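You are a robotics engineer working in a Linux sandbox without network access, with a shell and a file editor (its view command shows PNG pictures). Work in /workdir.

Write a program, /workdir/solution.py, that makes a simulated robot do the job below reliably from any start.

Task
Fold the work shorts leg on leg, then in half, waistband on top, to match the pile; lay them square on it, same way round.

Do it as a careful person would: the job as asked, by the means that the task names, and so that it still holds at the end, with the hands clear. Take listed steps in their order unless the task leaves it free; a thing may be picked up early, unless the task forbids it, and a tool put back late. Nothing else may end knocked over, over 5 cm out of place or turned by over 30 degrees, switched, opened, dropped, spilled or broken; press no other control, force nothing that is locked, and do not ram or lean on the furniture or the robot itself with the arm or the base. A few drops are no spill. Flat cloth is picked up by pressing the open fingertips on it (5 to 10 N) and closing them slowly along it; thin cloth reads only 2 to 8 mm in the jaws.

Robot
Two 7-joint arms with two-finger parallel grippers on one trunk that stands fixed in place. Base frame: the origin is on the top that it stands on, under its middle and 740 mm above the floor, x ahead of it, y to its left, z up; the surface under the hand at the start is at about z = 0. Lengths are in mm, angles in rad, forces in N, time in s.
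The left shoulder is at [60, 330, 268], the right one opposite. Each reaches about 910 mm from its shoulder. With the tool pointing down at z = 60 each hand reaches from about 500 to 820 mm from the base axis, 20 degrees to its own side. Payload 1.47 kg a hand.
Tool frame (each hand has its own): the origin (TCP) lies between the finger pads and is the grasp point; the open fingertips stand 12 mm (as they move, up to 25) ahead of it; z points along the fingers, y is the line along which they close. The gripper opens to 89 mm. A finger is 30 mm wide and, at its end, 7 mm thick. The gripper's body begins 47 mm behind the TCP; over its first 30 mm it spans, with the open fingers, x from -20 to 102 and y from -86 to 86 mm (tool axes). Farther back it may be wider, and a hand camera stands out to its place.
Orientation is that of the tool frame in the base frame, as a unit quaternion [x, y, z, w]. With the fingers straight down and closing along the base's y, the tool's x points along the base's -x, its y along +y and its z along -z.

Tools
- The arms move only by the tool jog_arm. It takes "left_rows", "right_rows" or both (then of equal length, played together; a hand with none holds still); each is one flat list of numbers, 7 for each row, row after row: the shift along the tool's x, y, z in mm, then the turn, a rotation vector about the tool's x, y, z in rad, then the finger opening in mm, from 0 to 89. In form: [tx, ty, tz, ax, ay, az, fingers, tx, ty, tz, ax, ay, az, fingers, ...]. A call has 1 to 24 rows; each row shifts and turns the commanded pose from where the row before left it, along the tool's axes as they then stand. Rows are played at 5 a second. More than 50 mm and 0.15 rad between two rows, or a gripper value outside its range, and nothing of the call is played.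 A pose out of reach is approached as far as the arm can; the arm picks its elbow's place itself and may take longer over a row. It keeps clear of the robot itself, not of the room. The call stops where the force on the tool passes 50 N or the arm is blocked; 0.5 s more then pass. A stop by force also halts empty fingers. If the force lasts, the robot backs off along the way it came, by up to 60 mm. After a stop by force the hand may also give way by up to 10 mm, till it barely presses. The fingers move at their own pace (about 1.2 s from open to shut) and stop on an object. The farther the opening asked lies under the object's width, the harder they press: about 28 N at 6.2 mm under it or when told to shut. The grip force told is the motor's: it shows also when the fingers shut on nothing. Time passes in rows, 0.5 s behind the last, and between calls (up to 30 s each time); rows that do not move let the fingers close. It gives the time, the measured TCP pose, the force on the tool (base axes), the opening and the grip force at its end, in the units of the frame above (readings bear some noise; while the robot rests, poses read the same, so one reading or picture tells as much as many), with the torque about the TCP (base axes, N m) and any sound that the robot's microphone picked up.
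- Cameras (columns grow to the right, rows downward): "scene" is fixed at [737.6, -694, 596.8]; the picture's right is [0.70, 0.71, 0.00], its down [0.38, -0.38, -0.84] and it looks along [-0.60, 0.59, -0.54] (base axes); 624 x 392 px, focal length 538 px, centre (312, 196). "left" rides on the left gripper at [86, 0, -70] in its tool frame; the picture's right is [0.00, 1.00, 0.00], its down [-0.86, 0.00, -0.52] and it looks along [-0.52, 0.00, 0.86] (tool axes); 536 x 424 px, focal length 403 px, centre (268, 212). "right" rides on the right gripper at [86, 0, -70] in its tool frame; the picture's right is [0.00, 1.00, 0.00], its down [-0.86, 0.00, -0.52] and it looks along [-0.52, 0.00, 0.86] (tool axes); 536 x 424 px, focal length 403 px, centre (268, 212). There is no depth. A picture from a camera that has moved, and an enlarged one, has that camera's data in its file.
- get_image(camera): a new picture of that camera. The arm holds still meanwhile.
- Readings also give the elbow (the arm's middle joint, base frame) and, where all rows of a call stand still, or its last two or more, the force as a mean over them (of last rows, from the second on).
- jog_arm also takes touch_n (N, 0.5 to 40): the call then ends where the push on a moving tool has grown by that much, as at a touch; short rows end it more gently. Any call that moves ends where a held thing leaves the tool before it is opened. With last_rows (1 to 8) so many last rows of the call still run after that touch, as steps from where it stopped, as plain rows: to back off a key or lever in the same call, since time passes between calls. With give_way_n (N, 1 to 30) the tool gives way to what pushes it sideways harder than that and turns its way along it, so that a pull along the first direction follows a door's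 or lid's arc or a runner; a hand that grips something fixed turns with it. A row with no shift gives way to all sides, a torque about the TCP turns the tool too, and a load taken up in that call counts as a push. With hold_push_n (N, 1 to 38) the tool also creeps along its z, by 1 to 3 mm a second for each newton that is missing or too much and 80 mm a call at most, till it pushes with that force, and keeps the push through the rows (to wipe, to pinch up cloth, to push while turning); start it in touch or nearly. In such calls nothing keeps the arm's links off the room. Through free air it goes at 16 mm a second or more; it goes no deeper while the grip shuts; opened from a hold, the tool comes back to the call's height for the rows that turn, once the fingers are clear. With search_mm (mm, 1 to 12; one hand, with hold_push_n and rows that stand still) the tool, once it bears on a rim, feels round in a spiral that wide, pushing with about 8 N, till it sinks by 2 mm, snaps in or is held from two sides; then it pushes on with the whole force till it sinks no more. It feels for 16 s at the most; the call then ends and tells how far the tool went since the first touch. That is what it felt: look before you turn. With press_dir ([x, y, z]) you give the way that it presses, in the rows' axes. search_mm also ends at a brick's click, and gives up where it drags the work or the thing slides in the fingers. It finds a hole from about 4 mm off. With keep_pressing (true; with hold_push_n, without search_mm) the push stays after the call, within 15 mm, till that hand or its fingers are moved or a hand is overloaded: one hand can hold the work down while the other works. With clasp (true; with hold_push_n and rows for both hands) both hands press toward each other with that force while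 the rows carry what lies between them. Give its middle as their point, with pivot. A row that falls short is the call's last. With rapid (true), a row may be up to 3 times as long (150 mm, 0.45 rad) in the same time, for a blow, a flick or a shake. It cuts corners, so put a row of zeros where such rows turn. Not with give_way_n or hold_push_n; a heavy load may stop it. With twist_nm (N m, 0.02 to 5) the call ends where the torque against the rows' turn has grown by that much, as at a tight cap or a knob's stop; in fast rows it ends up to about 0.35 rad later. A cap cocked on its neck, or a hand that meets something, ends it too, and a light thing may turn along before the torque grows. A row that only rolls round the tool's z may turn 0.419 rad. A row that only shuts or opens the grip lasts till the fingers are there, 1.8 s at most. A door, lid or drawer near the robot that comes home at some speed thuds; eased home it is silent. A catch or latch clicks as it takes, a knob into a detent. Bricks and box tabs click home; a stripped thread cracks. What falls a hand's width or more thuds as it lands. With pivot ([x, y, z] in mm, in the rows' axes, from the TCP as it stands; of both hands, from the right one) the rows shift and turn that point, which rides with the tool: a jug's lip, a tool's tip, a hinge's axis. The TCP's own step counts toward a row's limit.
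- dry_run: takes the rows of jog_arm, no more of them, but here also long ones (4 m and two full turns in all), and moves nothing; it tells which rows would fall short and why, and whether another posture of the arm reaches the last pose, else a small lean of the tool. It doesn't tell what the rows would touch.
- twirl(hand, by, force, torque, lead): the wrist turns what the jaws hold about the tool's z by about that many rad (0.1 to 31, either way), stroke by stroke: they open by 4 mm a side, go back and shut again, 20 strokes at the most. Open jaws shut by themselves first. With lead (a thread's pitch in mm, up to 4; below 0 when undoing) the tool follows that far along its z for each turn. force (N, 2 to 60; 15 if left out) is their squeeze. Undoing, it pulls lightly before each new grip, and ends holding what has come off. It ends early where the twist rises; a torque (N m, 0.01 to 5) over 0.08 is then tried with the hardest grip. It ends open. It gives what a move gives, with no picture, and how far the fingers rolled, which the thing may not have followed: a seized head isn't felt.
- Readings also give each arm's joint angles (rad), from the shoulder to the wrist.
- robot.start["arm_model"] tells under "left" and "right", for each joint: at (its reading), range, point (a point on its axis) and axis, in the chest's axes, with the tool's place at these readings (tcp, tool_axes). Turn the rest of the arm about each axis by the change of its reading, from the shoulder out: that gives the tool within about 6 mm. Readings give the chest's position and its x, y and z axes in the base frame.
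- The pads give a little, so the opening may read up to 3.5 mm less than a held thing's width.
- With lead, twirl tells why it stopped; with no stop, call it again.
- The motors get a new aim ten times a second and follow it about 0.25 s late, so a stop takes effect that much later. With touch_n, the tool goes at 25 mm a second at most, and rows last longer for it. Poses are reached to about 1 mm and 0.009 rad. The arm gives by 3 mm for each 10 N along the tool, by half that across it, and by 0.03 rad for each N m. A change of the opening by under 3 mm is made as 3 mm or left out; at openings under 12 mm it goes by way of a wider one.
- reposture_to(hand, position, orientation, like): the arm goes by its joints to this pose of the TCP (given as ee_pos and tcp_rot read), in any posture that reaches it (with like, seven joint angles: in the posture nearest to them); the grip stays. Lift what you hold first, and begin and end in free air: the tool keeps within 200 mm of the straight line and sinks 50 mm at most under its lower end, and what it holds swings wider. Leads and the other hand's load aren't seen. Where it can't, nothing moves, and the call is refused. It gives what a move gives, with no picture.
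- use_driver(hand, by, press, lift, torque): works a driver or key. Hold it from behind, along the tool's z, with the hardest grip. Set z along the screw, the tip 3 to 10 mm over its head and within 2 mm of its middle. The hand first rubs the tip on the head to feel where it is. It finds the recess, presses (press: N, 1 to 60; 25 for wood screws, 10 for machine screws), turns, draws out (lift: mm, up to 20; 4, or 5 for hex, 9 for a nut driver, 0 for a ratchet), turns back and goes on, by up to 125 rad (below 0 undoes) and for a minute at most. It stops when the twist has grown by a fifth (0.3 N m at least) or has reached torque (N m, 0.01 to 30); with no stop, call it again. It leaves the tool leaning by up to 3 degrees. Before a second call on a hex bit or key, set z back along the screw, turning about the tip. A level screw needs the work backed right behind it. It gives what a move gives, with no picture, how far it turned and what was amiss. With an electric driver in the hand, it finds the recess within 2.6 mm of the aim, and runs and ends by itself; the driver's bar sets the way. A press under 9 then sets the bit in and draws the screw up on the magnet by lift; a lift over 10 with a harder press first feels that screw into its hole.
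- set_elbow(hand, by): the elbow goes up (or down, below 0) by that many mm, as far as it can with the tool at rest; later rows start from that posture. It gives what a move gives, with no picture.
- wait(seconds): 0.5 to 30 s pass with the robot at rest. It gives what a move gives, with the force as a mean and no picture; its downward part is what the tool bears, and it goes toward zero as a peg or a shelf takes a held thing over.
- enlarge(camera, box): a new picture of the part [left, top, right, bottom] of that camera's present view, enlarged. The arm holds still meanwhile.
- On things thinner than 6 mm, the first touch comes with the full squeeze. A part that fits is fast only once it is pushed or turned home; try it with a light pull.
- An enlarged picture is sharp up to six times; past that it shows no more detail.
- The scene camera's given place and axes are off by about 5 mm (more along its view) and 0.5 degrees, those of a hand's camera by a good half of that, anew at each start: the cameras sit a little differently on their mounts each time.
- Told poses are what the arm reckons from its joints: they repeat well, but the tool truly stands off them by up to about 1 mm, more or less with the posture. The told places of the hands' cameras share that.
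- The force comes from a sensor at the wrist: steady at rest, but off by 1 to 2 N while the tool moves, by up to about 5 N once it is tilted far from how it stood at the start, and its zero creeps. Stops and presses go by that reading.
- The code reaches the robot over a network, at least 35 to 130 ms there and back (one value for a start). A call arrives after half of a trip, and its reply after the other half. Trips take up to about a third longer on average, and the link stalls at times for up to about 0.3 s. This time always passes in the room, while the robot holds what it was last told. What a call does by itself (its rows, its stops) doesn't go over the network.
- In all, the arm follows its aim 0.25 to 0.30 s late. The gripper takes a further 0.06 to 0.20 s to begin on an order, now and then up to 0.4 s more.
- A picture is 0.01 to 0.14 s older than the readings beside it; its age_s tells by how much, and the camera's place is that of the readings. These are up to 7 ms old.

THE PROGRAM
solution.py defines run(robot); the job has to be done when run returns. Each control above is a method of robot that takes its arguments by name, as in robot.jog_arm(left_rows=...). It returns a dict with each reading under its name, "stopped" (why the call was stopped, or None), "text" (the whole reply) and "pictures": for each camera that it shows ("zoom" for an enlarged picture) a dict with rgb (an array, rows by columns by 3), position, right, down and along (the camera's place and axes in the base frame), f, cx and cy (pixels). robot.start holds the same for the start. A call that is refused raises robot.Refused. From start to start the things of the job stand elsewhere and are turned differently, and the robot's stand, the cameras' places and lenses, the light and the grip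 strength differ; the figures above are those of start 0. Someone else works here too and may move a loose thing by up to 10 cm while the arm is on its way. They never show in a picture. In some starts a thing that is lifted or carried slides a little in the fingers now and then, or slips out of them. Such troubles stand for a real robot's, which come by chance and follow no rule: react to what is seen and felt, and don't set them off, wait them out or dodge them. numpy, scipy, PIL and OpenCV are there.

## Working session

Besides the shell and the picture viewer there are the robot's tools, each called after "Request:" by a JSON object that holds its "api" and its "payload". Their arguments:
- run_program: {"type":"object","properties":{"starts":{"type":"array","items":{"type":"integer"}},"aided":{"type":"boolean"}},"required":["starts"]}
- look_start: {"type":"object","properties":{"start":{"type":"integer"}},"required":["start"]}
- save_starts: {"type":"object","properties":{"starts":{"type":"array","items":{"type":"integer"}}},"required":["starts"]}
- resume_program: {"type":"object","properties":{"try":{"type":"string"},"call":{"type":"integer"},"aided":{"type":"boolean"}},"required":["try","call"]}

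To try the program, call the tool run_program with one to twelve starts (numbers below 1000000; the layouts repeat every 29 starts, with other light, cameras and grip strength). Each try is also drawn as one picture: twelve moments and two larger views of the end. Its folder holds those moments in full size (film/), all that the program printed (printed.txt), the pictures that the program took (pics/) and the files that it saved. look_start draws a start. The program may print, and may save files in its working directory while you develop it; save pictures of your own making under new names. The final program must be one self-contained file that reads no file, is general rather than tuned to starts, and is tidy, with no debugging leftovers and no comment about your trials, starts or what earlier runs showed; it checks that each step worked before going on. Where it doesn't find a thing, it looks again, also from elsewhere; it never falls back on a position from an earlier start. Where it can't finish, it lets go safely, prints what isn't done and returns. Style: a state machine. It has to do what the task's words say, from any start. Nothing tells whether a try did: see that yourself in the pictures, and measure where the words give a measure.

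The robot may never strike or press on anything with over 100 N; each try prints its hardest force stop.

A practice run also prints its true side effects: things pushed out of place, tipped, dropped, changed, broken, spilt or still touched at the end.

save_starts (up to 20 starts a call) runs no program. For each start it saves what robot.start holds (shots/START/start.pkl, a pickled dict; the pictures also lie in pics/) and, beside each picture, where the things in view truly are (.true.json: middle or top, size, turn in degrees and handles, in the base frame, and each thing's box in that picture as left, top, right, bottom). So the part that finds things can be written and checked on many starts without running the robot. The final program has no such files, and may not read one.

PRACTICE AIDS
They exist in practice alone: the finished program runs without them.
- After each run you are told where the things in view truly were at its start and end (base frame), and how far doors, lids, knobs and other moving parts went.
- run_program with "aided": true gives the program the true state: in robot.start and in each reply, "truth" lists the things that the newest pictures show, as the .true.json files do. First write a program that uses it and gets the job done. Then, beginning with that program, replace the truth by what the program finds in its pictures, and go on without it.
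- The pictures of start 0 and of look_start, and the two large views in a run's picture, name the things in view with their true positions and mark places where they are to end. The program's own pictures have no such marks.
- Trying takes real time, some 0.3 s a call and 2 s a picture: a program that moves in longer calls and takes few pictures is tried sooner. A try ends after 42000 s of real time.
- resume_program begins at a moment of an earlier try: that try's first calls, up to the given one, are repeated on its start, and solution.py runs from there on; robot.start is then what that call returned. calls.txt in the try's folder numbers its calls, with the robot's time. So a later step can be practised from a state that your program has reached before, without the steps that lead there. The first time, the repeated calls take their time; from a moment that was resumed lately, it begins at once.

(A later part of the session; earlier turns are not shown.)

View /workdir/dev/a.png

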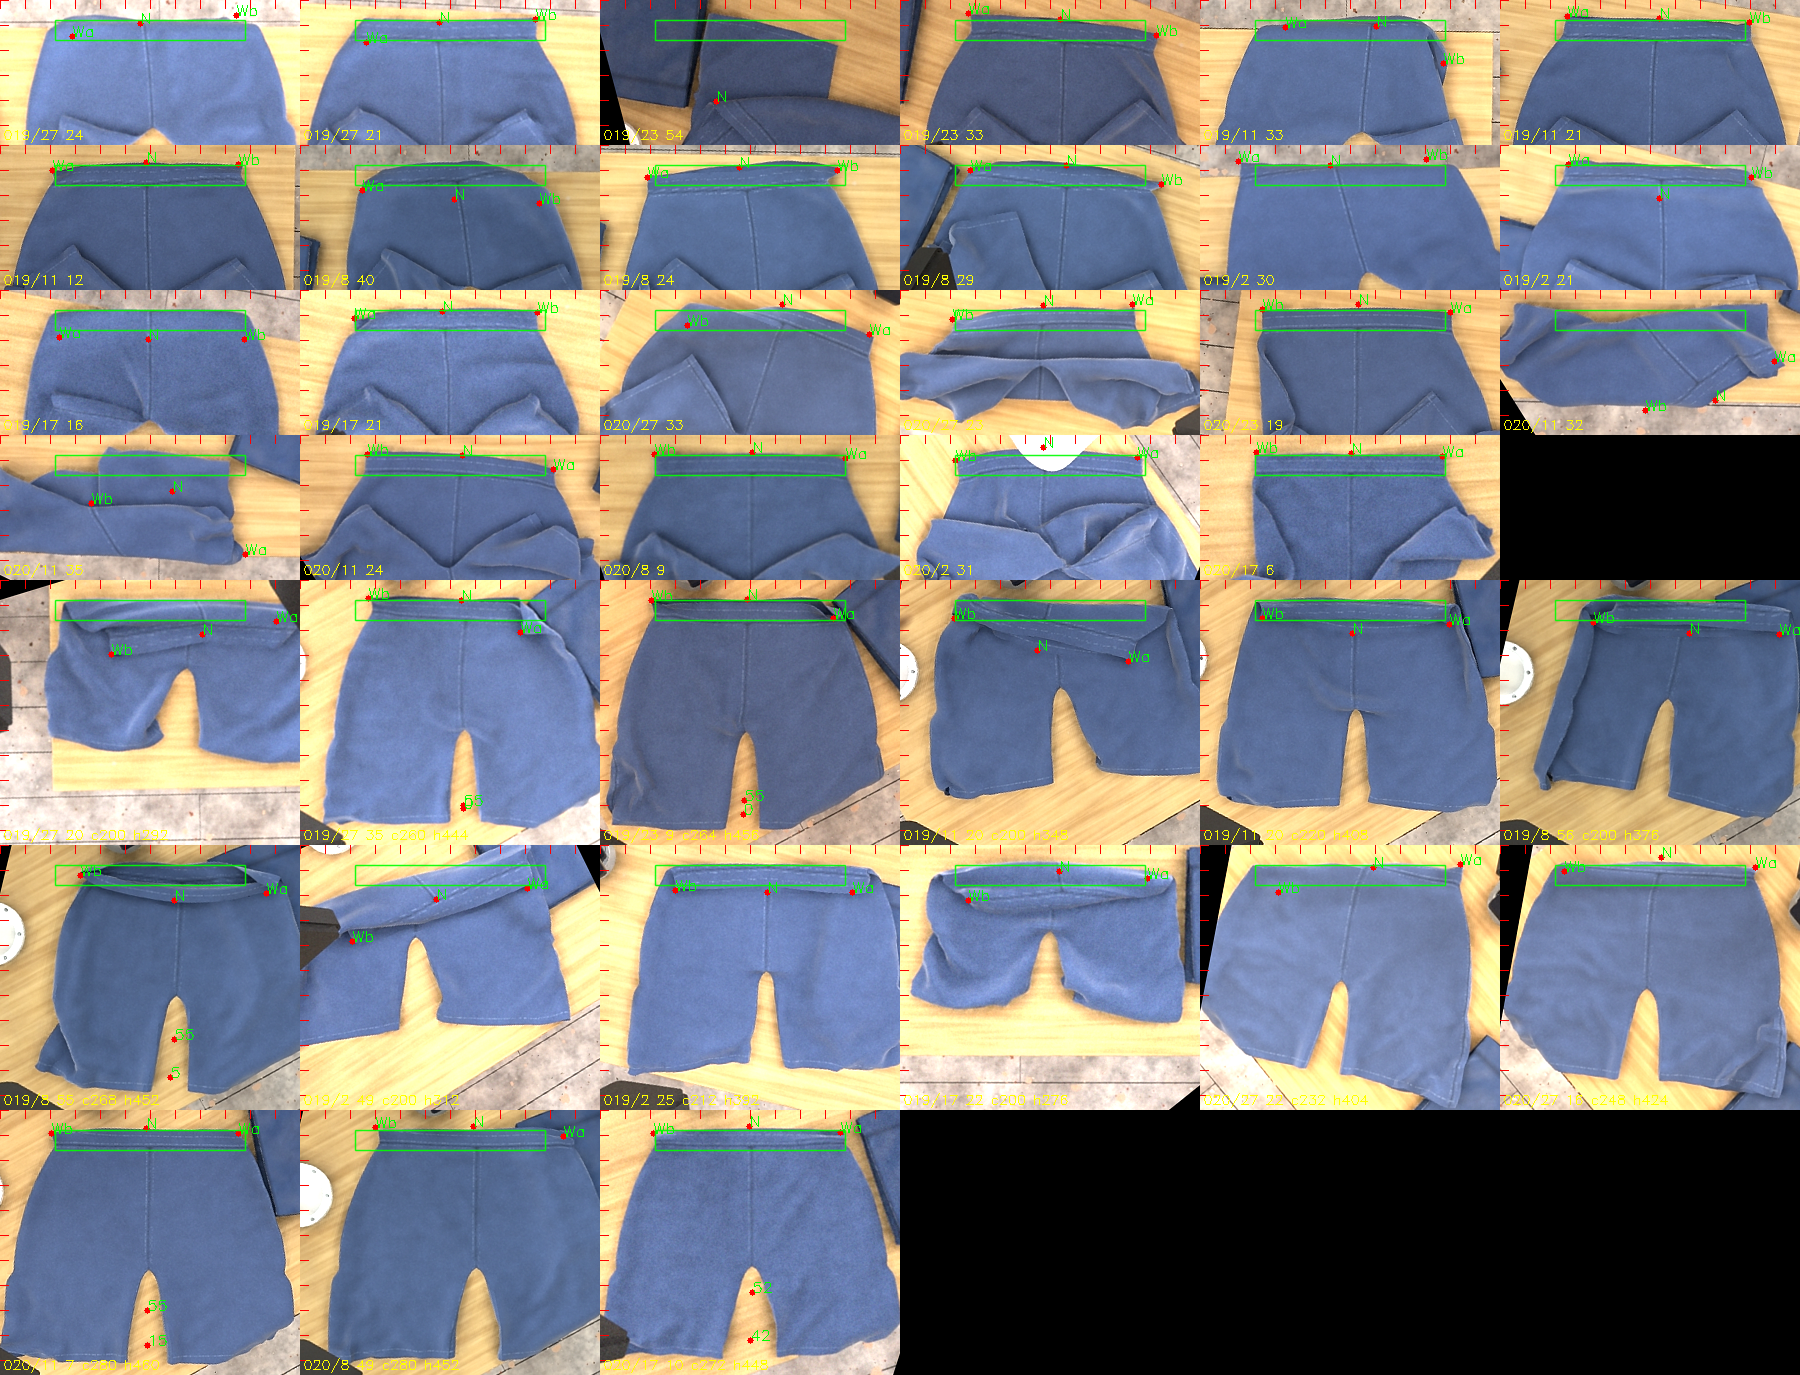

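```bash
cd /workdir && ls src dev runs | head -150
```

```text
dev:
a.png
b.png
base.py
core.py
dbg.py
e1.py
e2.py
e3.py
e4.py
e5.py
e6.py
e7.py
f1.py
f2.py
f3.py
kin.py
lib.py
m0.png
m1.png
m2.png
mk.sh
mm.py
mont.py
mos.py
shim.py
show.py
th.py
tplan.py
tw.py
x1.py
x2.py
xall.py

runs:
002_start1
004_start1
005_start1
006_start0
006_start1
006_start12
006_start13
006_start16
006_start2
006_start22
006_start24
006_start26
006_start4
006_start6
006_start8
007_start1
007_start13
007_start16
007_start18
007_start20
007_start8
008_start16
009_start11
009_start13
009_start17
009_start18
009_start23
009_start27
010_start2
011_start0
011_start11
011_start13
011_start17
011_start23
011_start27
012_start11
012_start13
012_start17
012_start21
012_start23
012_start27
013_start8
014_start27
015_start27
016_start27
017_start27
018_start0
018_start11
018_start17
018_start2
018_start23
018_start8
019_start11
019_start17
019_start2
019_start23
019_start27
019_start8
020_start11
020_start17
020_start2
020_start23
020_start27
020_start8

src:
1_arms.py
2_sight.py
3_plan.py
4_job.py
```

```bash
cd /workdir && cat src/1_arms.py
```

```text
"""Folds the work shorts leg on leg, then in half, and lays them square on the pile.

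Every step looks from above, pinches the cloth, lets it hang and draws it down flat.
Lengths are in mm and angles in rad, in the base frame.
"""
from collections import Counter

import cv2
import numpy as np
from scipy import ndimage, optimize
from scipy.spatial.transform import Rotation

HANDS = ("left", "right")
SIDE = {"left": 1.0, "right": -1.0}
SHOULDER = {"left": np.array([60.0, 330.0, 268.0]), "right": np.array([60.0, -330.0, 268.0])}
UPPER_ARM, FOREARM, HAND_LENGTH, WRIST_OFFSET = 298.0, 351.0, 246.0, 76.0
CAMERA_AT = np.array([86.0, 0.0, -70.0])
CAMERA_TILT = 0.544
OPEN = 89.0
SWING_ROWS = 6                   # speeding up over one swing of the hanging cloth leaves it still
QUARTER = np.pi / 2
LEANS = np.stack(np.meshgrid(*[np.arange(-1.4, 1.41, 0.04)] * 2), -1).reshape(-1, 2)
LEANS = LEANS[np.hypot(*LEANS.T) < 1.41]


class Setback(Exception):
    """A step did not work; the job goes on from the state that the shorts are in."""


def unit(angle):
    return np.stack([np.cos(angle), np.sin(angle)], -1)


def angle_of(v):
    return np.arctan2(v[..., 1], v[..., 0])


def wrap(angle, period=2 * np.pi):
    return (angle + period / 2) % period - period / 2


def norm(v):
    return np.linalg.norm(v, axis=-1)


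def lack(value, least):
    return np.maximum(least - value, 0.0)


def raised(points, z):
    points = np.asarray(points, float)[..., :2]
    return np.concatenate([points, np.broadcast_to(z, points.shape[:-1])[..., None]], -1)


def other(hand):
    return HANDS[1 - HANDS.index(hand)]


# ---------------------------------------------------------------- poses

def pose(point, head, lean=(0.0, 0.0)):
    """A hand's pose: TCP, bearing of the camera's side, and lean of the fingers from plumb."""
    return np.array([*point, head, *lean], float)


def axes_of(p):
    lean = Rotation.from_rotvec([p[5], -p[4], 0.0])
    return (lean * Rotation.from_rotvec([0.0, 0.0, p[3]])).as_matrix() @ np.diag([1.0, -1.0, -1.0])


def bearing(hand, point):
    return angle_of(np.asarray(point)[..., :2] - SHOULDER[hand][:2])


def radius(hand, point):
    return norm(np.asarray(point)[..., :2] - SHOULDER[hand][:2])


def wrist(hand, point, lean):
    """The back of the hand and the forearm's end, from the shoulder."""
    size = norm(lean)
    fingers = raised(lean * np.sinc(size / np.pi)[..., None], -np.cos(size))
    back = point - SHOULDER[hand] - HAND_LENGTH * fingers
    aside = back - np.sum(back * fingers, -1, keepdims=True) * fingers
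    return back, back - WRIST_OFFSET * aside / (norm(aside)[..., None] + 1e-6)


def stretch(hand, point, lean):
    return norm(wrist(hand, point, lean)[1])


def skeleton(hand, point, lean):
    """Points along the arm, with its elbow up."""
    back, end = wrist(hand, point, lean)
    far = np.clip(norm(end), 100.0, UPPER_ARM + FOREARM - 1.0)
    rise = np.arctan2(end[..., 2], norm(end[..., :2]))
    rise = rise + np.arccos((far ** 2 + UPPER_ARM ** 2 - FOREARM ** 2) / (2 * far * UPPER_ARM))
    elbow = UPPER_ARM * raised(unit(angle_of(end)) * np.cos(rise)[..., None], np.sin(rise))
    joints = [0 * end, elbow, end, back, point - SHOULDER[hand]]
    parts = [a + (b - a) * s for a, b, n in zip(joints, joints[1:], (4, 6, 1, 4)) for s in np.arange(1, n + 1) / n]
    return np.stack(parts, -2) + SHOULDER[hand]


def clearance(left, right, leans=(np.zeros(2), np.zeros(2))):
    """The least distance between the two arms' middle lines."""
    a, b = skeleton("left", left, leans[0]), skeleton("right", right, leans[1])
    return norm(a[..., :, None, :] - b[..., None, :, :]).min((-1, -2))


def carrying(hand, point, head, wish=(0.0, 0.0)):
    """The pose at point whose lean is nearest to wish among those that keep the arm bent."""
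    leans = np.vstack([wish, LEANS])
    far = stretch(hand, np.asarray(point, float), leans)
    cost = norm(leans - wish) + 0.03 * (lack(612.0, far) + lack(far, 165.0))
    return pose(point, head, leans[np.argmin(cost)])


def looking(hand, target, height):
    """The pose whose camera looks down on target from that height."""
    head, far = bearing(hand, target), radius(hand, target)
    for out in np.arange(max(far, 300.0), 240.0, -15.0):
        p = pose((0, 0, 0), head, unit(head) * (CAMERA_TILT + np.arctan2(max(far - out, 0.0), height)))
        p[:3] = raised(SHOULDER[hand][:2] + unit(head) * out, height) - axes_of(p) @ CAMERA_AT
        if stretch(hand, p[:3], p[4:]) < 610.0:
            break
    return p


def facing(hand, point, back, swing=0.0):
    """The pose whose camera, under the fingers, looks level at point from the hand's own side."""
    course = -SIDE[hand] * (1.8 + swing)
    p = pose((0, 0, 0), course + SIDE[hand] * np.pi, unit(course) * (QUARTER - CAMERA_TILT))
    p[:3] = point - raised(unit(course) * back, 0.0) - axes_of(p) @ CAMERA_AT
    return p


def parked(hand):
    return pose((250.0, SIDE[hand] * 610.0, 330.0), SIDE[hand] * 0.7)


def moved(p, shift):
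    return p + np.append(shift, np.zeros(3))


def arc(hand, start, goal):
    """Poses from start to goal, swinging round the hand's shoulder."""
    way = np.linspace(start, goal, 7)
    swing = np.linspace(bearing(hand, start), bearing(hand, goal), 7)
    out = np.linspace(radius(hand, start), radius(hand, goal), 7)
    way[:, :2] = SHOULDER[hand][:2] + out[:, None] * unit(swing)
    way[1:-1] = [carrying(hand, p[:3], p[3], p[4:]) for p in way[1:-1]]
    return way


# ---------------------------------------------------------------- arms

class Arms:
    """Moves the hands through poses, and minds what they hold."""

    def __init__(self, robot):
        self.robot = robot
        self.at, self.jaws, self.holding = {}, {}, set()
        for hand in HANDS:
            roll = SIDE[hand] * robot.start[hand + "_joint angles"][6]
            self.at[hand] = pose((0, 0, 0), bearing(hand, robot.start[hand + "_ee_pos"]) + roll)
            self.jaws[hand] = OPEN
        self.read(robot.start)

    def read(self, reply):
        self.reply = reply
        for hand in HANDS:
            axes = Rotation.from_quat(reply[hand + "_tcp_rot"]).as_matrix()
            lean = unit(angle_of(axes[:, 2])) * np.arctan2(norm(axes[:2, 2]), -axes[2, 2])
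            plumb = Rotation.from_rotvec([lean[1], -lean[0], 0.0]).as_matrix().T @ axes
            head = self.at[hand][3]
            self.at[hand] = pose(reply[hand + "_ee_pos"], head + wrap(angle_of(plumb[:, 0]) - head), lean)
        lost = {hand for hand in self.holding if reply[hand + "_width"] < 0.4}
        if lost:
            self.holding -= lost
            raise Setback("the cloth left the %s hand" % " and the ".join(sorted(lost)))

    @staticmethod
    def rows(start, poses, jaws):
        rows = []
        for p, opening in zip(poses, jaws):
            back = axes_of(start).T
            rows += [*back @ (p[:3] - start[:3]), *Rotation.from_matrix(back @ axes_of(p)).as_rotvec(), opening]
            start = p
        return [round(float(v), 5) for v in rows]

    def steps(self, ways, step):
        """Cuts ways, whose k-th poses are passed together, into rows."""
        tracks = {hand: np.vstack([self.at[hand], way]) for hand, way in ways.items()}
        legs = [np.diff(track, axis=0) for track in tracks.values()]
        cost = np.max([np.maximum(norm(d[:, :3]) / step, (abs(d[:, 3]) + norm(d[:, 4:])) / 0.145) for d in legs], 0)
        clock = np.append(0.0, np.cumsum(cost + 1e-6))
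        speeds = np.ones(int(np.ceil(clock[-1])))
        if self.holding and len(speeds) > 3 and step > 20.0:
            speeds = np.convolve(speeds, np.ones(SWING_ROWS))
        ticks = clock[-1] * np.cumsum(speeds) / speeds.sum()
        return {hand: np.stack([np.interp(ticks, clock, c) for c in track.T], 1) for hand, track in tracks.items()}

    def play(self, paths, jaws=None, **options):
        """Plays the rows; tells whether all of them ran."""
        for first in range(0, len(next(iter(paths.values()))), 24):
            rows = {}
            for hand, path in paths.items():
                part = path[first:first + 24]
                start = path[first - 1] if first else self.at[hand]
                rows[hand + "_rows"] = self.rows(start, part, jaws[hand] if jaws else [self.jaws[hand]] * len(part))
            heads = {hand: self.at[hand][3] for hand in paths}
            reply = self.robot.jog_arm(**rows, **options)
            ran = not reply["stopped"] and "out of reach" not in reply["text"]
            for hand, path in paths.items():
                goal = path[first:first + 24][-1][3]
                self.at[hand][3] = goal if ran else (goal + heads[hand]) / 2
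            self.read(reply)
            if not ran:
                return False
        return True

    def go(self, ways, step=47.0, **options):
        return self.play(self.steps(ways, step), **options)

    def must(self, ways, step=47.0):
        if not self.go(ways, step) and max(norm(self.at[h][:3] - ways[h][-1][:3]) for h in ways) > 25.0:
            raise Setback("a hand did not get to its place")

    def travel(self, goals):
        """Takes the hands to their goals: together, or in turn where they would meet."""
        for hand in set(goals) - self.holding:
            self.unwind(hand)
        ways = {hand: arc(hand, self.at[hand], goals.get(hand, self.at[hand])) for hand in HANDS}
        plans = [ways] + [{hand: np.pad(way, ((0, 6) if hand == first else (6, 0), (0, 0)), "edge")
                           for hand, way in ways.items()} for first in HANDS]

        def room(plan):
            left, right = plan["left"][1:-1], plan["right"][1:-1]
            return min(clearance(left[:, :3], right[:, :3], (left[:, 4:], right[:, 4:])).min(), 215.0)

        plan = max(plans, key=room)
        self.must({hand: plan[hand] for hand in goals})

    def unwind(self, hand):
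        """Parks a free hand by its joints if its shoulder has twisted far round."""
        joints = self.reply[hand + "_joint angles"]
        if abs(joints[0] + SIDE[hand] * bearing(hand, self.at[hand])) > 1.4 and self.at[hand][2] > 110.0:
            p = parked(hand)
            like = [-SIDE[hand] * bearing(hand, p), -0.4, 0.0, 2.1, 0.0, 1.4, SIDE[hand] * (p[3] - bearing(hand, p))]
            reply = self.robot.reposture_to(hand=hand, position=p[:3].tolist(), like=[float(v) for v in like],
                                            orientation=Rotation.from_matrix(axes_of(p)).as_quat().tolist())
            self.at[hand] = p
            self.read(reply)

    def wait(self, seconds):
        self.read(self.robot.wait(seconds=seconds))

    def set_jaws(self, hands, opening):
        self.holding -= set(hands)
        self.jaws.update({hand: opening for hand in hands})
        self.play({hand: [self.at[hand]] for hand in hands})

    def confirm_hold(self, hands):
        self.jaws.update({hand: 0.0 for hand in hands})
        self.holding |= set(hands)
        self.read(self.reply)

    def span(self):
        return self.at["left"][:3] - self.at["right"][:3]

    def tension(self):
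        pull = np.subtract(self.reply["right_wrist_force"], self.reply["left_wrist_force"])
        return pull @ self.span() / norm(self.span()) / 2
```

```bash
cd /workdir && cat src/2_sight.py
```

```text
# ---------------------------------------------------------------- sight

CELL = 2.0
CORNER = np.array([-100.0, -900.0])
CELLS = CORNER + CELL * np.stack(np.meshgrid(np.arange(550), np.arange(950), indexing="ij"), -1)
CLOTH_BLUE, WOOD_BLUE = -0.33, -0.88

# One side of the flat shorts: out from the centre seam, and down from the waist.
LENGTH, WAIST, HEM, CROTCH = 465.0, 190.0, 290.0, 270.0
PATTERN = np.array([(0, 0), (WAIST, 0), (WAIST, 40), (209, 68), (245, 150), (271, CROTCH),
                    (HEM, LENGTH), (30, LENGTH), (0, CROTCH)], float)
INSET, SEAM_INSET = 22.0, 60.0     # of the grips from the waist's edge: at its corners and in its middle
# A piece of the pile: out from its straight side, and from its fold toward its waistband.
PIECE = np.array([(0, 0), (272, 0), (HEM, 40), (HEM, 197), (211, 197), (WAIST, 224), (WAIST, 264), (0, 264)], float)


class Frame:
    """A place and a turn on the table, or an array of them."""

    def __init__(self, origin, turn):
        self.origin, self.turn = np.asarray(origin, float), turn

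    def __call__(self, x, y):
        x, y = np.asarray(x, float)[..., None], np.asarray(y, float)[..., None]
        return self.origin + x * unit(self.turn) + y * unit(self.turn + QUARTER)

    def local(self, points):
        d = np.asarray(points)[..., :2] - self.origin
        return np.stack([d @ unit(self.turn), d @ unit(self.turn + QUARTER)], -1)


def project(picture, points):
    d = np.asarray(points, float) - picture["position"]
    depth = np.maximum(d @ picture["along"], 1.0)
    return np.stack([picture["cx"] + picture["f"] * (d @ picture["right"]) / depth,
                     picture["cy"] + picture["f"] * (d @ picture["down"]) / depth], -1)


def sample(image, picture, points):
    """The image's values at these points; NaN where the picture doesn't show them."""
    pixels = project(picture, points).astype(np.float32)
    return cv2.remap(image, pixels[..., 0], pixels[..., 1], cv2.INTER_LINEAR,
                     borderMode=cv2.BORDER_CONSTANT, borderValue=np.nan)


def slopes(picture):
    rows, columns = np.indices(picture["rgb"].shape[:2])
    return (columns - picture["cx"]) / picture["f"], (rows - picture["cy"]) / picture["f"]


def colours(picture):
    """Log of blue over red, and brightness."""
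    rgb = cv2.GaussianBlur(picture["rgb"][:, :, :3].astype(np.float32), (0, 0), 0.7) + 4.0
    return np.log(rgb[..., 2] / rgb[..., 0]), rgb[..., 1]


def cloth_tint(picture):
    """How blue this camera sees the cloth from above; None where it shows too little of it."""
    blue, _ = colours(picture)
    return float(np.median(blue[blue > 0.15])) if picture["along"][2] < -0.7 and (blue > 0.15).sum() > 4000 else None


def blueness(picture):
    """Blue over red, counted from the cloth's own; NaN where the open fingers stand."""
    across, down = slopes(picture)
    return np.where((down > 0.15) & (abs(across) > 0.29), np.nan, colours(picture)[0] - picture["tint"]).astype(np.float32)


def view_margin(p, points):
    """How far, as a slope, the points stay inside the free part of the picture from the hand's pose p."""
    d = (raised(points, 0.0) - p[:3]) @ axes_of(p) - CAMERA_AT
    sin, cos = np.sin(CAMERA_TILT), np.cos(CAMERA_TILT)
    depth = d @ (-sin, 0.0, cos)
    across, down = abs(d[:, 1]) / depth, d @ (-cos, 0.0, -sin) / depth
    return np.minimum.reduce([0.64 - across, 0.5 - abs(down), np.maximum(0.15 - down, 0.29 - across)]).min()


def behind_robot(p, points):
    """The share of the points that an arm's base hides from the hand's camera at pose p."""
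    eye = p[:3] + axes_of(p) @ CAMERA_AT
    return np.mean([radius(hand, points + (eye[:2] - points) * z / eye[2]) < wide
                    for hand in HANDS for z, wide in ((170.0, 90.0), (320.0, 135.0))])


def plan_view(pictures, z):
    """Blueness over the table's cells."""
    return np.fmax.reduce([sample(blueness(p), p, raised(CELLS, z)) for p in pictures])


def largest(mask):
    labels, count = ndimage.label(mask)
    return labels == 1 + np.argmax(np.bincount(labels.ravel())[1:]) if count else mask


def depth_in(mask):
    """How far each cell lies inside the mask; below zero outside it."""
    inner, outer = (cv2.distanceTransform(m.astype(np.uint8), cv2.DIST_L2, 5) for m in (mask, ~mask))
    return CELL * np.where(mask, np.minimum(inner, 1e3) - 0.5, 0.5 - np.minimum(outer, 1e3))


def lookup(field, points):
    index = np.moveaxis((np.asarray(points)[..., :2] - CORNER) / CELL, -1, 0)
    return ndimage.map_coordinates(field, index.reshape(2, -1), order=1, mode="nearest").reshape(index.shape[1:])


def filled(polygon):
    corners = np.round((polygon - CORNER) / CELL * 16)[:, ::-1].astype(np.int32)
    return cv2.fillPoly(np.zeros(CELLS.shape[:2], np.uint8), [corners], 1, shift=4) > 0


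def hull(mask):
    return filled(cv2.convexHull(CELLS[mask].astype(np.float32))[:, 0])


def outline(polygon, spacing=8.0):
    ends = zip(polygon, np.roll(polygon, -1, 0))
    return np.vstack([np.linspace(a, b, int(norm(b - a) / spacing) + 1, endpoint=False) for a, b in ends])


def fit(depth, points, frame, weights=1.0):
    """Moves frame so that the points, given in it, lie on the edge of the mask whose depth is given."""
    middle = points.mean(0)

    def placed(v):
        return Frame(Frame(frame(*middle) + v[:2], frame.turn + v[2] / 200)(*-middle), frame.turn + v[2] / 200)

    best = optimize.least_squares(lambda v: weights * lookup(depth, placed(v)(*points.T)), np.full(3, 0.5),
                                  loss="cauchy", f_scale=4.0, diff_step=None, x_scale=10.0, max_nfev=60)
    return placed(best.x)


def find_pile(cloth, near=None):
    """The top piece's frame, and the share of its outline that lies on the cloth's edge."""
    depth, rim = depth_in(cloth), outline(PIECE)
    middles = CELLS[::6, ::6][depth[::6, ::6] > 80.0]
    if near is not None:
        middles = middles[norm(middles - near) < 170.0]
    if not len(middles):
        return None, 0.0
    turns = np.radians(np.arange(0.0, 360.0, 6.0))
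    shapes = Frame(np.zeros(2), turns[:, None])(*(rim[::3] - rim.mean(0)).T)
    cost = np.minimum(abs(lookup(depth, middles[:, None, None] + shapes) - 4.0), 25.0).mean(-1)
    m, t = np.unravel_index(np.argmin(cost), cost.shape)
    frame = Frame(Frame(middles[m], turns[t])(*-rim.mean(0)), turns[t])
    # The piece underneath may show at the fold and the hems, so those edges count little.
    frame = fit(depth, rim, frame, np.where((rim[:, 1] > 200.0) | (rim[:, 0] < 1.0) & (rim[:, 1] > 130.0), 1.0, 0.2))
    return frame, np.mean(abs(lookup(depth, frame(*rim.T)) - 7.0) < 15.0)


def corner_grip(shorts, toward):
    """A grip just inside the corner that lies farthest that way."""
    cells = CELLS[shorts]
    tip = cells[np.argmax(cells @ toward)]
    inward = cells[norm(cells - tip) < 60.0].mean(0) - tip
    return tip + inward / (norm(inward) + 1e-6) * 28.0


def misfit(shorts, unknown, points):
    """How far each point lies from the shorts' edge; NaN where that can't be seen."""
    return np.where(lookup(depth_in(unknown), points) < -8.0, abs(lookup(depth_in(shorts), points)), np.nan)


def find_waist(shorts, unknown, toward):
    """The pattern's frame at the end of the shorts that lies that way, and how far the waistband is off it at worst."""
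    rim = outline(np.array([(WAIST, 40), (WAIST, 0), (-WAIST, 0), (-WAIST, 40)]), 5.0)
    rim = rim[(rim[:, 1] < 35.0)]
    depth, cells, found = depth_in(shorts), CELLS[shorts], []
    for turn in toward + np.array([-0.3, 0.0, 0.3]):
        ahead = cells @ unit(turn)
        waist = Frame(cells[ahead > ahead.max() - 60.0].mean(0) + 25.0 * unit(turn), turn + QUARTER)
        for _ in range(2):
            weights = np.where(rim[:, 1] > 0.0, 2.5, 1.0) * ~np.isnan(misfit(shorts, unknown, waist(*rim.T)))
            waist = fit(depth, rim, waist, weights)
        off = misfit(shorts, unknown, waist(*rim.T))
        seen = ~np.isnan(off)
        found.append((waist, off[seen].max() if seen.mean() > 0.55 and seen[rim[:, 1] > 0.0].sum() > 4 else np.inf))
    return min(found, key=lambda f: f[1])


def waist_grips(shorts, waist):
    """Grips just inside the waist's two corners."""
    out, down = waist.local(CELLS[shorts]).T
    grips = []
    for side in (1.0, -1.0):
        top = down[abs(side * out - WAIST + 35.0) < 12.0].min(initial=10.0)
        edge = (side * out)[abs(down - top - 20.0) < 8.0].max(initial=WAIST - 10.0)
        grips.append(waist(side * (edge - 14.0), top + INSET))
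    return grips


def find_slit(shorts, waist):
    """The slit between the legs, from the crotch to the hems: rows of place, width and distance from the waist."""
    out, rows = np.arange(-170.0, 171.0, 1.0), []
    depth = depth_in(shorts)
    for down in np.arange(CROTCH - 70.0, LENGTH + 40.0, 4.0):
        runs, _ = ndimage.label(lookup(depth, waist(out, down + 0 * out)) < 0.0)
        run = runs[abs(out - (rows[-1][0] if rows else 0.0)) < (12.0 if rows else 45.0)].max()
        if run:
            slit = out[runs == run]
            if rows and np.ptp(slit) > rows[-1][1] + 30.0 or abs(slit).max() > 165.0:
                break
            rows.append((slit.mean(), np.ptp(slit), down))
        elif rows:
            break
    return np.array(rows).reshape(-1, 3)


def seam_grips(shorts, waist):
    """If the shorts lie open: the grip under the waistband, and the places and widths at which the legs are to be
    drawn together, the last of them at the hems. Else None."""
    slit = find_slit(shorts, waist)
    if len(slit) < 30 or not CROTCH - 18.0 < slit[0, 2] < CROTCH + 35.0 or slit[-1, 2] < LENGTH - 35.0:
        return None
    slit, gaps = slit[:-7], []
    if abs(slit[-1, 0]) > 45.0 or slit[-1, 1] > 150.0:
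        return None
    while True:
        rest = slit[:, 1] - 1.1 * sum(gap for _, gap in gaps)
        row = np.flatnonzero(rest < 60.0)[-1]
        gaps.append((waist(slit[row, 0], slit[row, 2]), max(rest[row] - 4.0, 0.0)))
        if row == len(slit) - 1 or len(gaps) > 3:
            return waist(0.0, SEAM_INSET), gaps


def hanging_cloth(picture):
    """In a level picture: how much each pixel is cloth, and its ray."""
    across, down = slopes(picture)
    rays = picture["along"] + across[..., None] * picture["right"] + down[..., None] * picture["down"]
    bright = colours(picture)[1]
    least = np.interp(bright, (15.0, 40.0, 110.0, 150.0), (-0.58, -0.44, -0.36, -0.1))
    shade = np.clip((blueness(picture) - least) / 0.12 + 0.5, 0.0, 1.0).astype(np.float32)
    return shade, rays


def hanging_end(picture):
    """The rays to the hanging cloth's lowest point and to the middle of the cloth round it; None if there is none."""
    shade, rays = hanging_cloth(picture)
    over_pile = rays[..., 2] > (40.0 - picture["position"][2]) / 1150.0
    labels, _ = ndimage.label(ndimage.binary_opening((shade > 0.5) & over_pile, iterations=3))
    above = np.bincount(labels[rays[..., 2] > 0.25], minlength=2)[1:]
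    if above.max() < 700:
        return None
    cloth = rays[labels == 1 + np.argmax(above)]
    tip = cloth[cloth[:, 2] < cloth[:, 2].min() + 0.004]
    tip = tip[np.argmin(norm(tip - np.median(tip, 0)))]
    return tip, cloth[norm(cloth - tip) < 0.13].mean(0)


def lowest_corner(main, others):
    """Where to take the hanging cloth: just above its lowest point, ranged by stereo. None if that isn't clear."""
    end = hanging_end(main)
    if end is None:
        return None
    tip, inner = end
    shade, rays = hanging_cloth(main)
    near = (norm(rays - tip) < 0.1) & ~np.isnan(shade)
    weights = np.exp(-(norm(rays[near] - tip) / 0.06) ** 2)
    ranges = 1.0 / np.linspace(1.0 / 680.0, 1.0 / 190.0, 200)
    points = main["position"] + ranges[:, None, None] * rays[near]
    errors = np.array([abs(sample(hanging_cloth(p)[0], p, points) - shade[near]) for p in others])
    cost = np.nan_to_num(errors, nan=0.15).mean(0) @ weights / weights.sum()
    best = np.argmin(cost)
    if cost[best] > 0.17 or cost[best] > 0.6 * np.median(cost) or best in (0, len(cost) - 1):
        return None
    return main["position"] + ranges[best] * tip + 38.0 * (inner - tip) / (norm(inner - tip) + 1e-9)
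```

```bash
cd /workdir && cat src/3_plan.py
```

```text
# ---------------------------------------------------------------- where to work

FOLD = 272.0                     # from the waist to the second fold
FOLD_GRIPS = {"right": 32.0, "left": 222.0}
HEM_RUN, WAIST_RUN = 270.0, 465.0    # how far the hands draw the shorts along the table


class Site:
    """The table and the pile on it; rates places by how many mm they lack."""

    def __init__(self, table, pile):
        self.table = depth_in(table)
        self.set_pile(pile)
        spots = CELLS[::10, ::10][(self.table[::10, ::10] > 10.0) & (CELLS[::10, ::10, 0] > 40.0)]
        spots = spots[(radius("left", spots) < 850.0) & (radius("right", spots) < 850.0)]
        turns = np.radians(np.arange(0.0, 360.0, 10.0))
        self.lanes = Frame(np.repeat(spots, len(turns), 0), np.tile(turns, len(spots)))

    def set_pile(self, frame):
        self.pile = frame
        self.off_pile = -depth_in(filled(frame(*PIECE.T)) | filled(frame(*(PIECE + (16.0, -20.0)).T)))

    def floor(self, points):
        """The height of what a hand finds under it there."""
        return np.where(lookup(self.off_pile, points) < 35.0, 32.0, 0.0)

    def hand_cost(self, hand, points, farthest=690.0):
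        far = radius(hand, points)
        return (lack(far, 205.0) + lack(farthest, far) + lack(radius(other(hand), points), 200.0)
                + lack(norm(points), 135.0) + lack(points[..., 0], 70.0))

    def pinch_cost(self, hand, points):
        return (self.hand_cost(hand, points) + lack(lookup(self.table, points), 25.0)
                + 0.5 * np.minimum(lack(lookup(self.off_pile, points), 60.0), 90.0))

    def cloth_cost(self, points):
        """For points all over the cloth, on the first axis."""
        robot = lack(np.minimum(radius("left", points), radius("right", points)), 80.0) + lack(norm(points), 80.0)
        over = lack(lookup(self.table, points), 5.0)
        return (robot.max(0) + 0.6 * over.mean(0) + lack(110.0, over.max(0))
                + 2.5 * np.minimum(lack(lookup(self.off_pile, points), 20.0), 100.0).mean(0))

    @staticmethod
    def crossing(left, right):
        return lack(clearance(raised(left, 30.0), raised(right, 30.0)), 170.0)

    def pair_cost(self, left, right):
        return self.pinch_cost("left", left) + self.pinch_cost("right", right) + self.crossing(left, right)

    def choose(self, rough, fine):
        """The best lane: rough rates all of them, fine adds to that for the better ones."""
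        cost = rough(self.lanes)
        good = np.argsort(cost)[:1500]
        lanes = Frame(self.lanes.origin[good], self.lanes.turn[good])
        cost = cost[good] + fine(lanes)
        best = np.argmin(cost)
        return Frame(lanes.origin[best], lanes.turn[best]), cost[best]

    def drag_cost(self, lanes, ends, run, rim):
        """The hands, at ends across the lane, draw the cloth with that rim along it to its origin."""
        points = np.vstack([rim, (rim[::2] + rim.mean(0)) / 2])
        cost = self.cloth_cost(lanes(points[:, :1], points[:, 1:]))
        for hand, across in ends.items():
            end, start = lanes(0.0, across), lanes(-run, across)
            cost += (self.hand_cost(hand, end, 740.0) + self.hand_cost(hand, start, 760.0)
                     + self.hand_cost(hand, (start + end) / 2, 760.0)
                     + lack(lookup(self.table, end), 30.0) + 0.5 * self.floor(end))
        return cost

    def hem_lane(self, span):
        """Where to draw the shorts down by their hems, away from the robot; the waist stays within reach."""
        ends = {hand: SIDE[hand] * span / 2 for hand in HANDS}
        rim = outline(np.array([(0, -span / 2), (0, span / 2), (-170, 270), (-HEM_RUN, WAIST), (-HEM_RUN, -WAIST),
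                                (-170, -270)]), 70.0)

        def grips(lanes):
            return [lanes(50.0 - HEM_RUN, SIDE[hand] * WAIST) for hand in HANDS]

        def rough(lanes):
            return (self.drag_cost(lanes, ends, HEM_RUN, rim)
                    + sum(lack(lookup(self.table, lanes(0.0, ends[hand])), 65.0) for hand in HANDS)
                    + 1.5 * sum(self.pinch_cost(hand, p) for hand, p in zip(HANDS, grips(lanes))))

        def fine(lanes):
            return (sum(self.crossing(*(lanes(along, ends[hand]) for hand in HANDS)) for along in (0.0, -HEM_RUN))
                    + self.crossing(*grips(lanes)) + 8.0 * abs(wrap(lanes.turn)))

        return self.choose(rough, fine)[0]

    def waist_lane(self):
        """Where to draw the shorts down by their waist, toward the robot; their centre seam stays within reach."""
        ends = {hand: -SIDE[hand] * (WAIST - 15.0) for hand in HANDS}
        side = np.column_stack([INSET - PATTERN[1:-2, 1], PATTERN[1:-2, 0]])
        rim = outline(np.vstack([side, side[::-1] * (1, -1)]), 90.0)

        def grips(lanes):
            return lanes(INSET - SEAM_INSET, 0.0), lanes(2 * INSET - LENGTH, 0.0)

        def rough(lanes):
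            a, b = grips(lanes)
            either = [self.pinch_cost("left", p) + self.pinch_cost("right", q) for p, q in ((a, b), (b, a))]
            in_view = lack(lookup(self.off_pile, lanes(-CROTCH - 40.0, 0.0)), 60.0) + lack(lookup(self.off_pile, b), 60.0)
            return self.drag_cost(lanes, ends, WAIST_RUN, rim) + 1.5 * np.minimum(*either) + in_view

        def fine(lanes):
            a, b = grips(lanes)
            return (sum(self.crossing(*(lanes(along, ends[hand]) for hand in HANDS)) for along in (0.0, -WAIST_RUN))
                    + np.minimum(self.pair_cost(a, b), self.pair_cost(b, a)) + 8.0 * abs(wrap(lanes.turn - np.pi)))

        return self.choose(rough, fine)[0]

    def legs_lane(self, waist_hand):
        """Where to draw the shorts down from their seam; the waist lies on the lane's right."""
        reach = LENGTH / 2 - INSET
        ends = {waist_hand: -reach, other(waist_hand): reach}
        rim = outline(np.column_stack([-PATTERN[:, 0], PATTERN[:, 1] - LENGTH / 2]), 90.0)

        def grips(lanes):
            return [lanes(-FOLD_GRIPS[hand], FOLD - LENGTH / 2) for hand in HANDS]

        def rough(lanes):
            return (self.drag_cost(lanes, ends, HEM + 20.0, rim)
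                    + sum(self.hand_cost(hand, lanes(35.0, ends[hand]), 760.0) for hand in HANDS)
                    + lack(lookup(self.table, lanes(-HEM, reach)), -20.0)
                    + 1.5 * sum(self.pinch_cost(hand, p) for hand, p in zip(HANDS, grips(lanes)))
                    + 60.0 * lack(np.sin(lanes.turn + np.pi), -0.1))

        def fine(lanes):
            return 1.5 * self.crossing(*grips(lanes)) + sum(
                self.crossing(*(lanes(along, ends[hand]) for hand in HANDS)) for along in (0.0, -HEM))

        return self.choose(rough, fine)

    def hanging_spot(self):
        """Where both hands reach high, well over the table."""
        spots = self.lanes.origin
        far = np.maximum(radius("left", spots), radius("right", spots))
        return spots[np.argmin(lack(465.0, far) + 0.5 * lack(lookup(self.table, spots), 200.0) + lack(spots[:, 0], 360.0))]

    def head_for(self, hand, stations):
        """The hand's head at the first of the stations that both hands pass, with the jaws square to their span."""
        def cost(head):
            total = 0.0
            for at in stations:
                now = head + course(at) - course(stations[0])
                camera = at[hand] + 100.0 * unit(now)
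                total += (400.0 * lack(2.75, abs(now - bearing(hand, at[hand]))) + lack(norm(camera), 150.0)
                          + lack(radius(hand, camera), 190.0) + 0.5 * lack(norm(camera - at[other(hand)]), 220.0)
                          + lack(640.0, radius(hand, at[hand])) * lack(np.cos(now - bearing(hand, at[hand])), 0.3))
            return total + 3.0 * abs(head - SIDE[hand] * QUARTER)

        return min(course(stations[0]) + np.pi * np.arange(-2, 2), key=cost)

    def passing_place(self, middle, half):
        """The place nearest to middle at which both hands, half to either side of it, have room."""
        shifts = np.stack(np.meshgrid(*[np.arange(-150.0, 151.0, 25.0)] * 2), -1).reshape(-1, 2)
        left, right = middle + shifts + half, middle + shifts - half
        cost = self.hand_cost("left", left, 760.0) + self.hand_cost("right", right, 760.0) + self.crossing(left, right)
        return middle + shifts[np.argmin(cost + 0.3 * norm(shifts))]


def course(at):
    """The bearing from the right hand to the left one."""
    return QUARTER + wrap(angle_of(at["left"][:2] - at["right"][:2]) - QUARTER)
```

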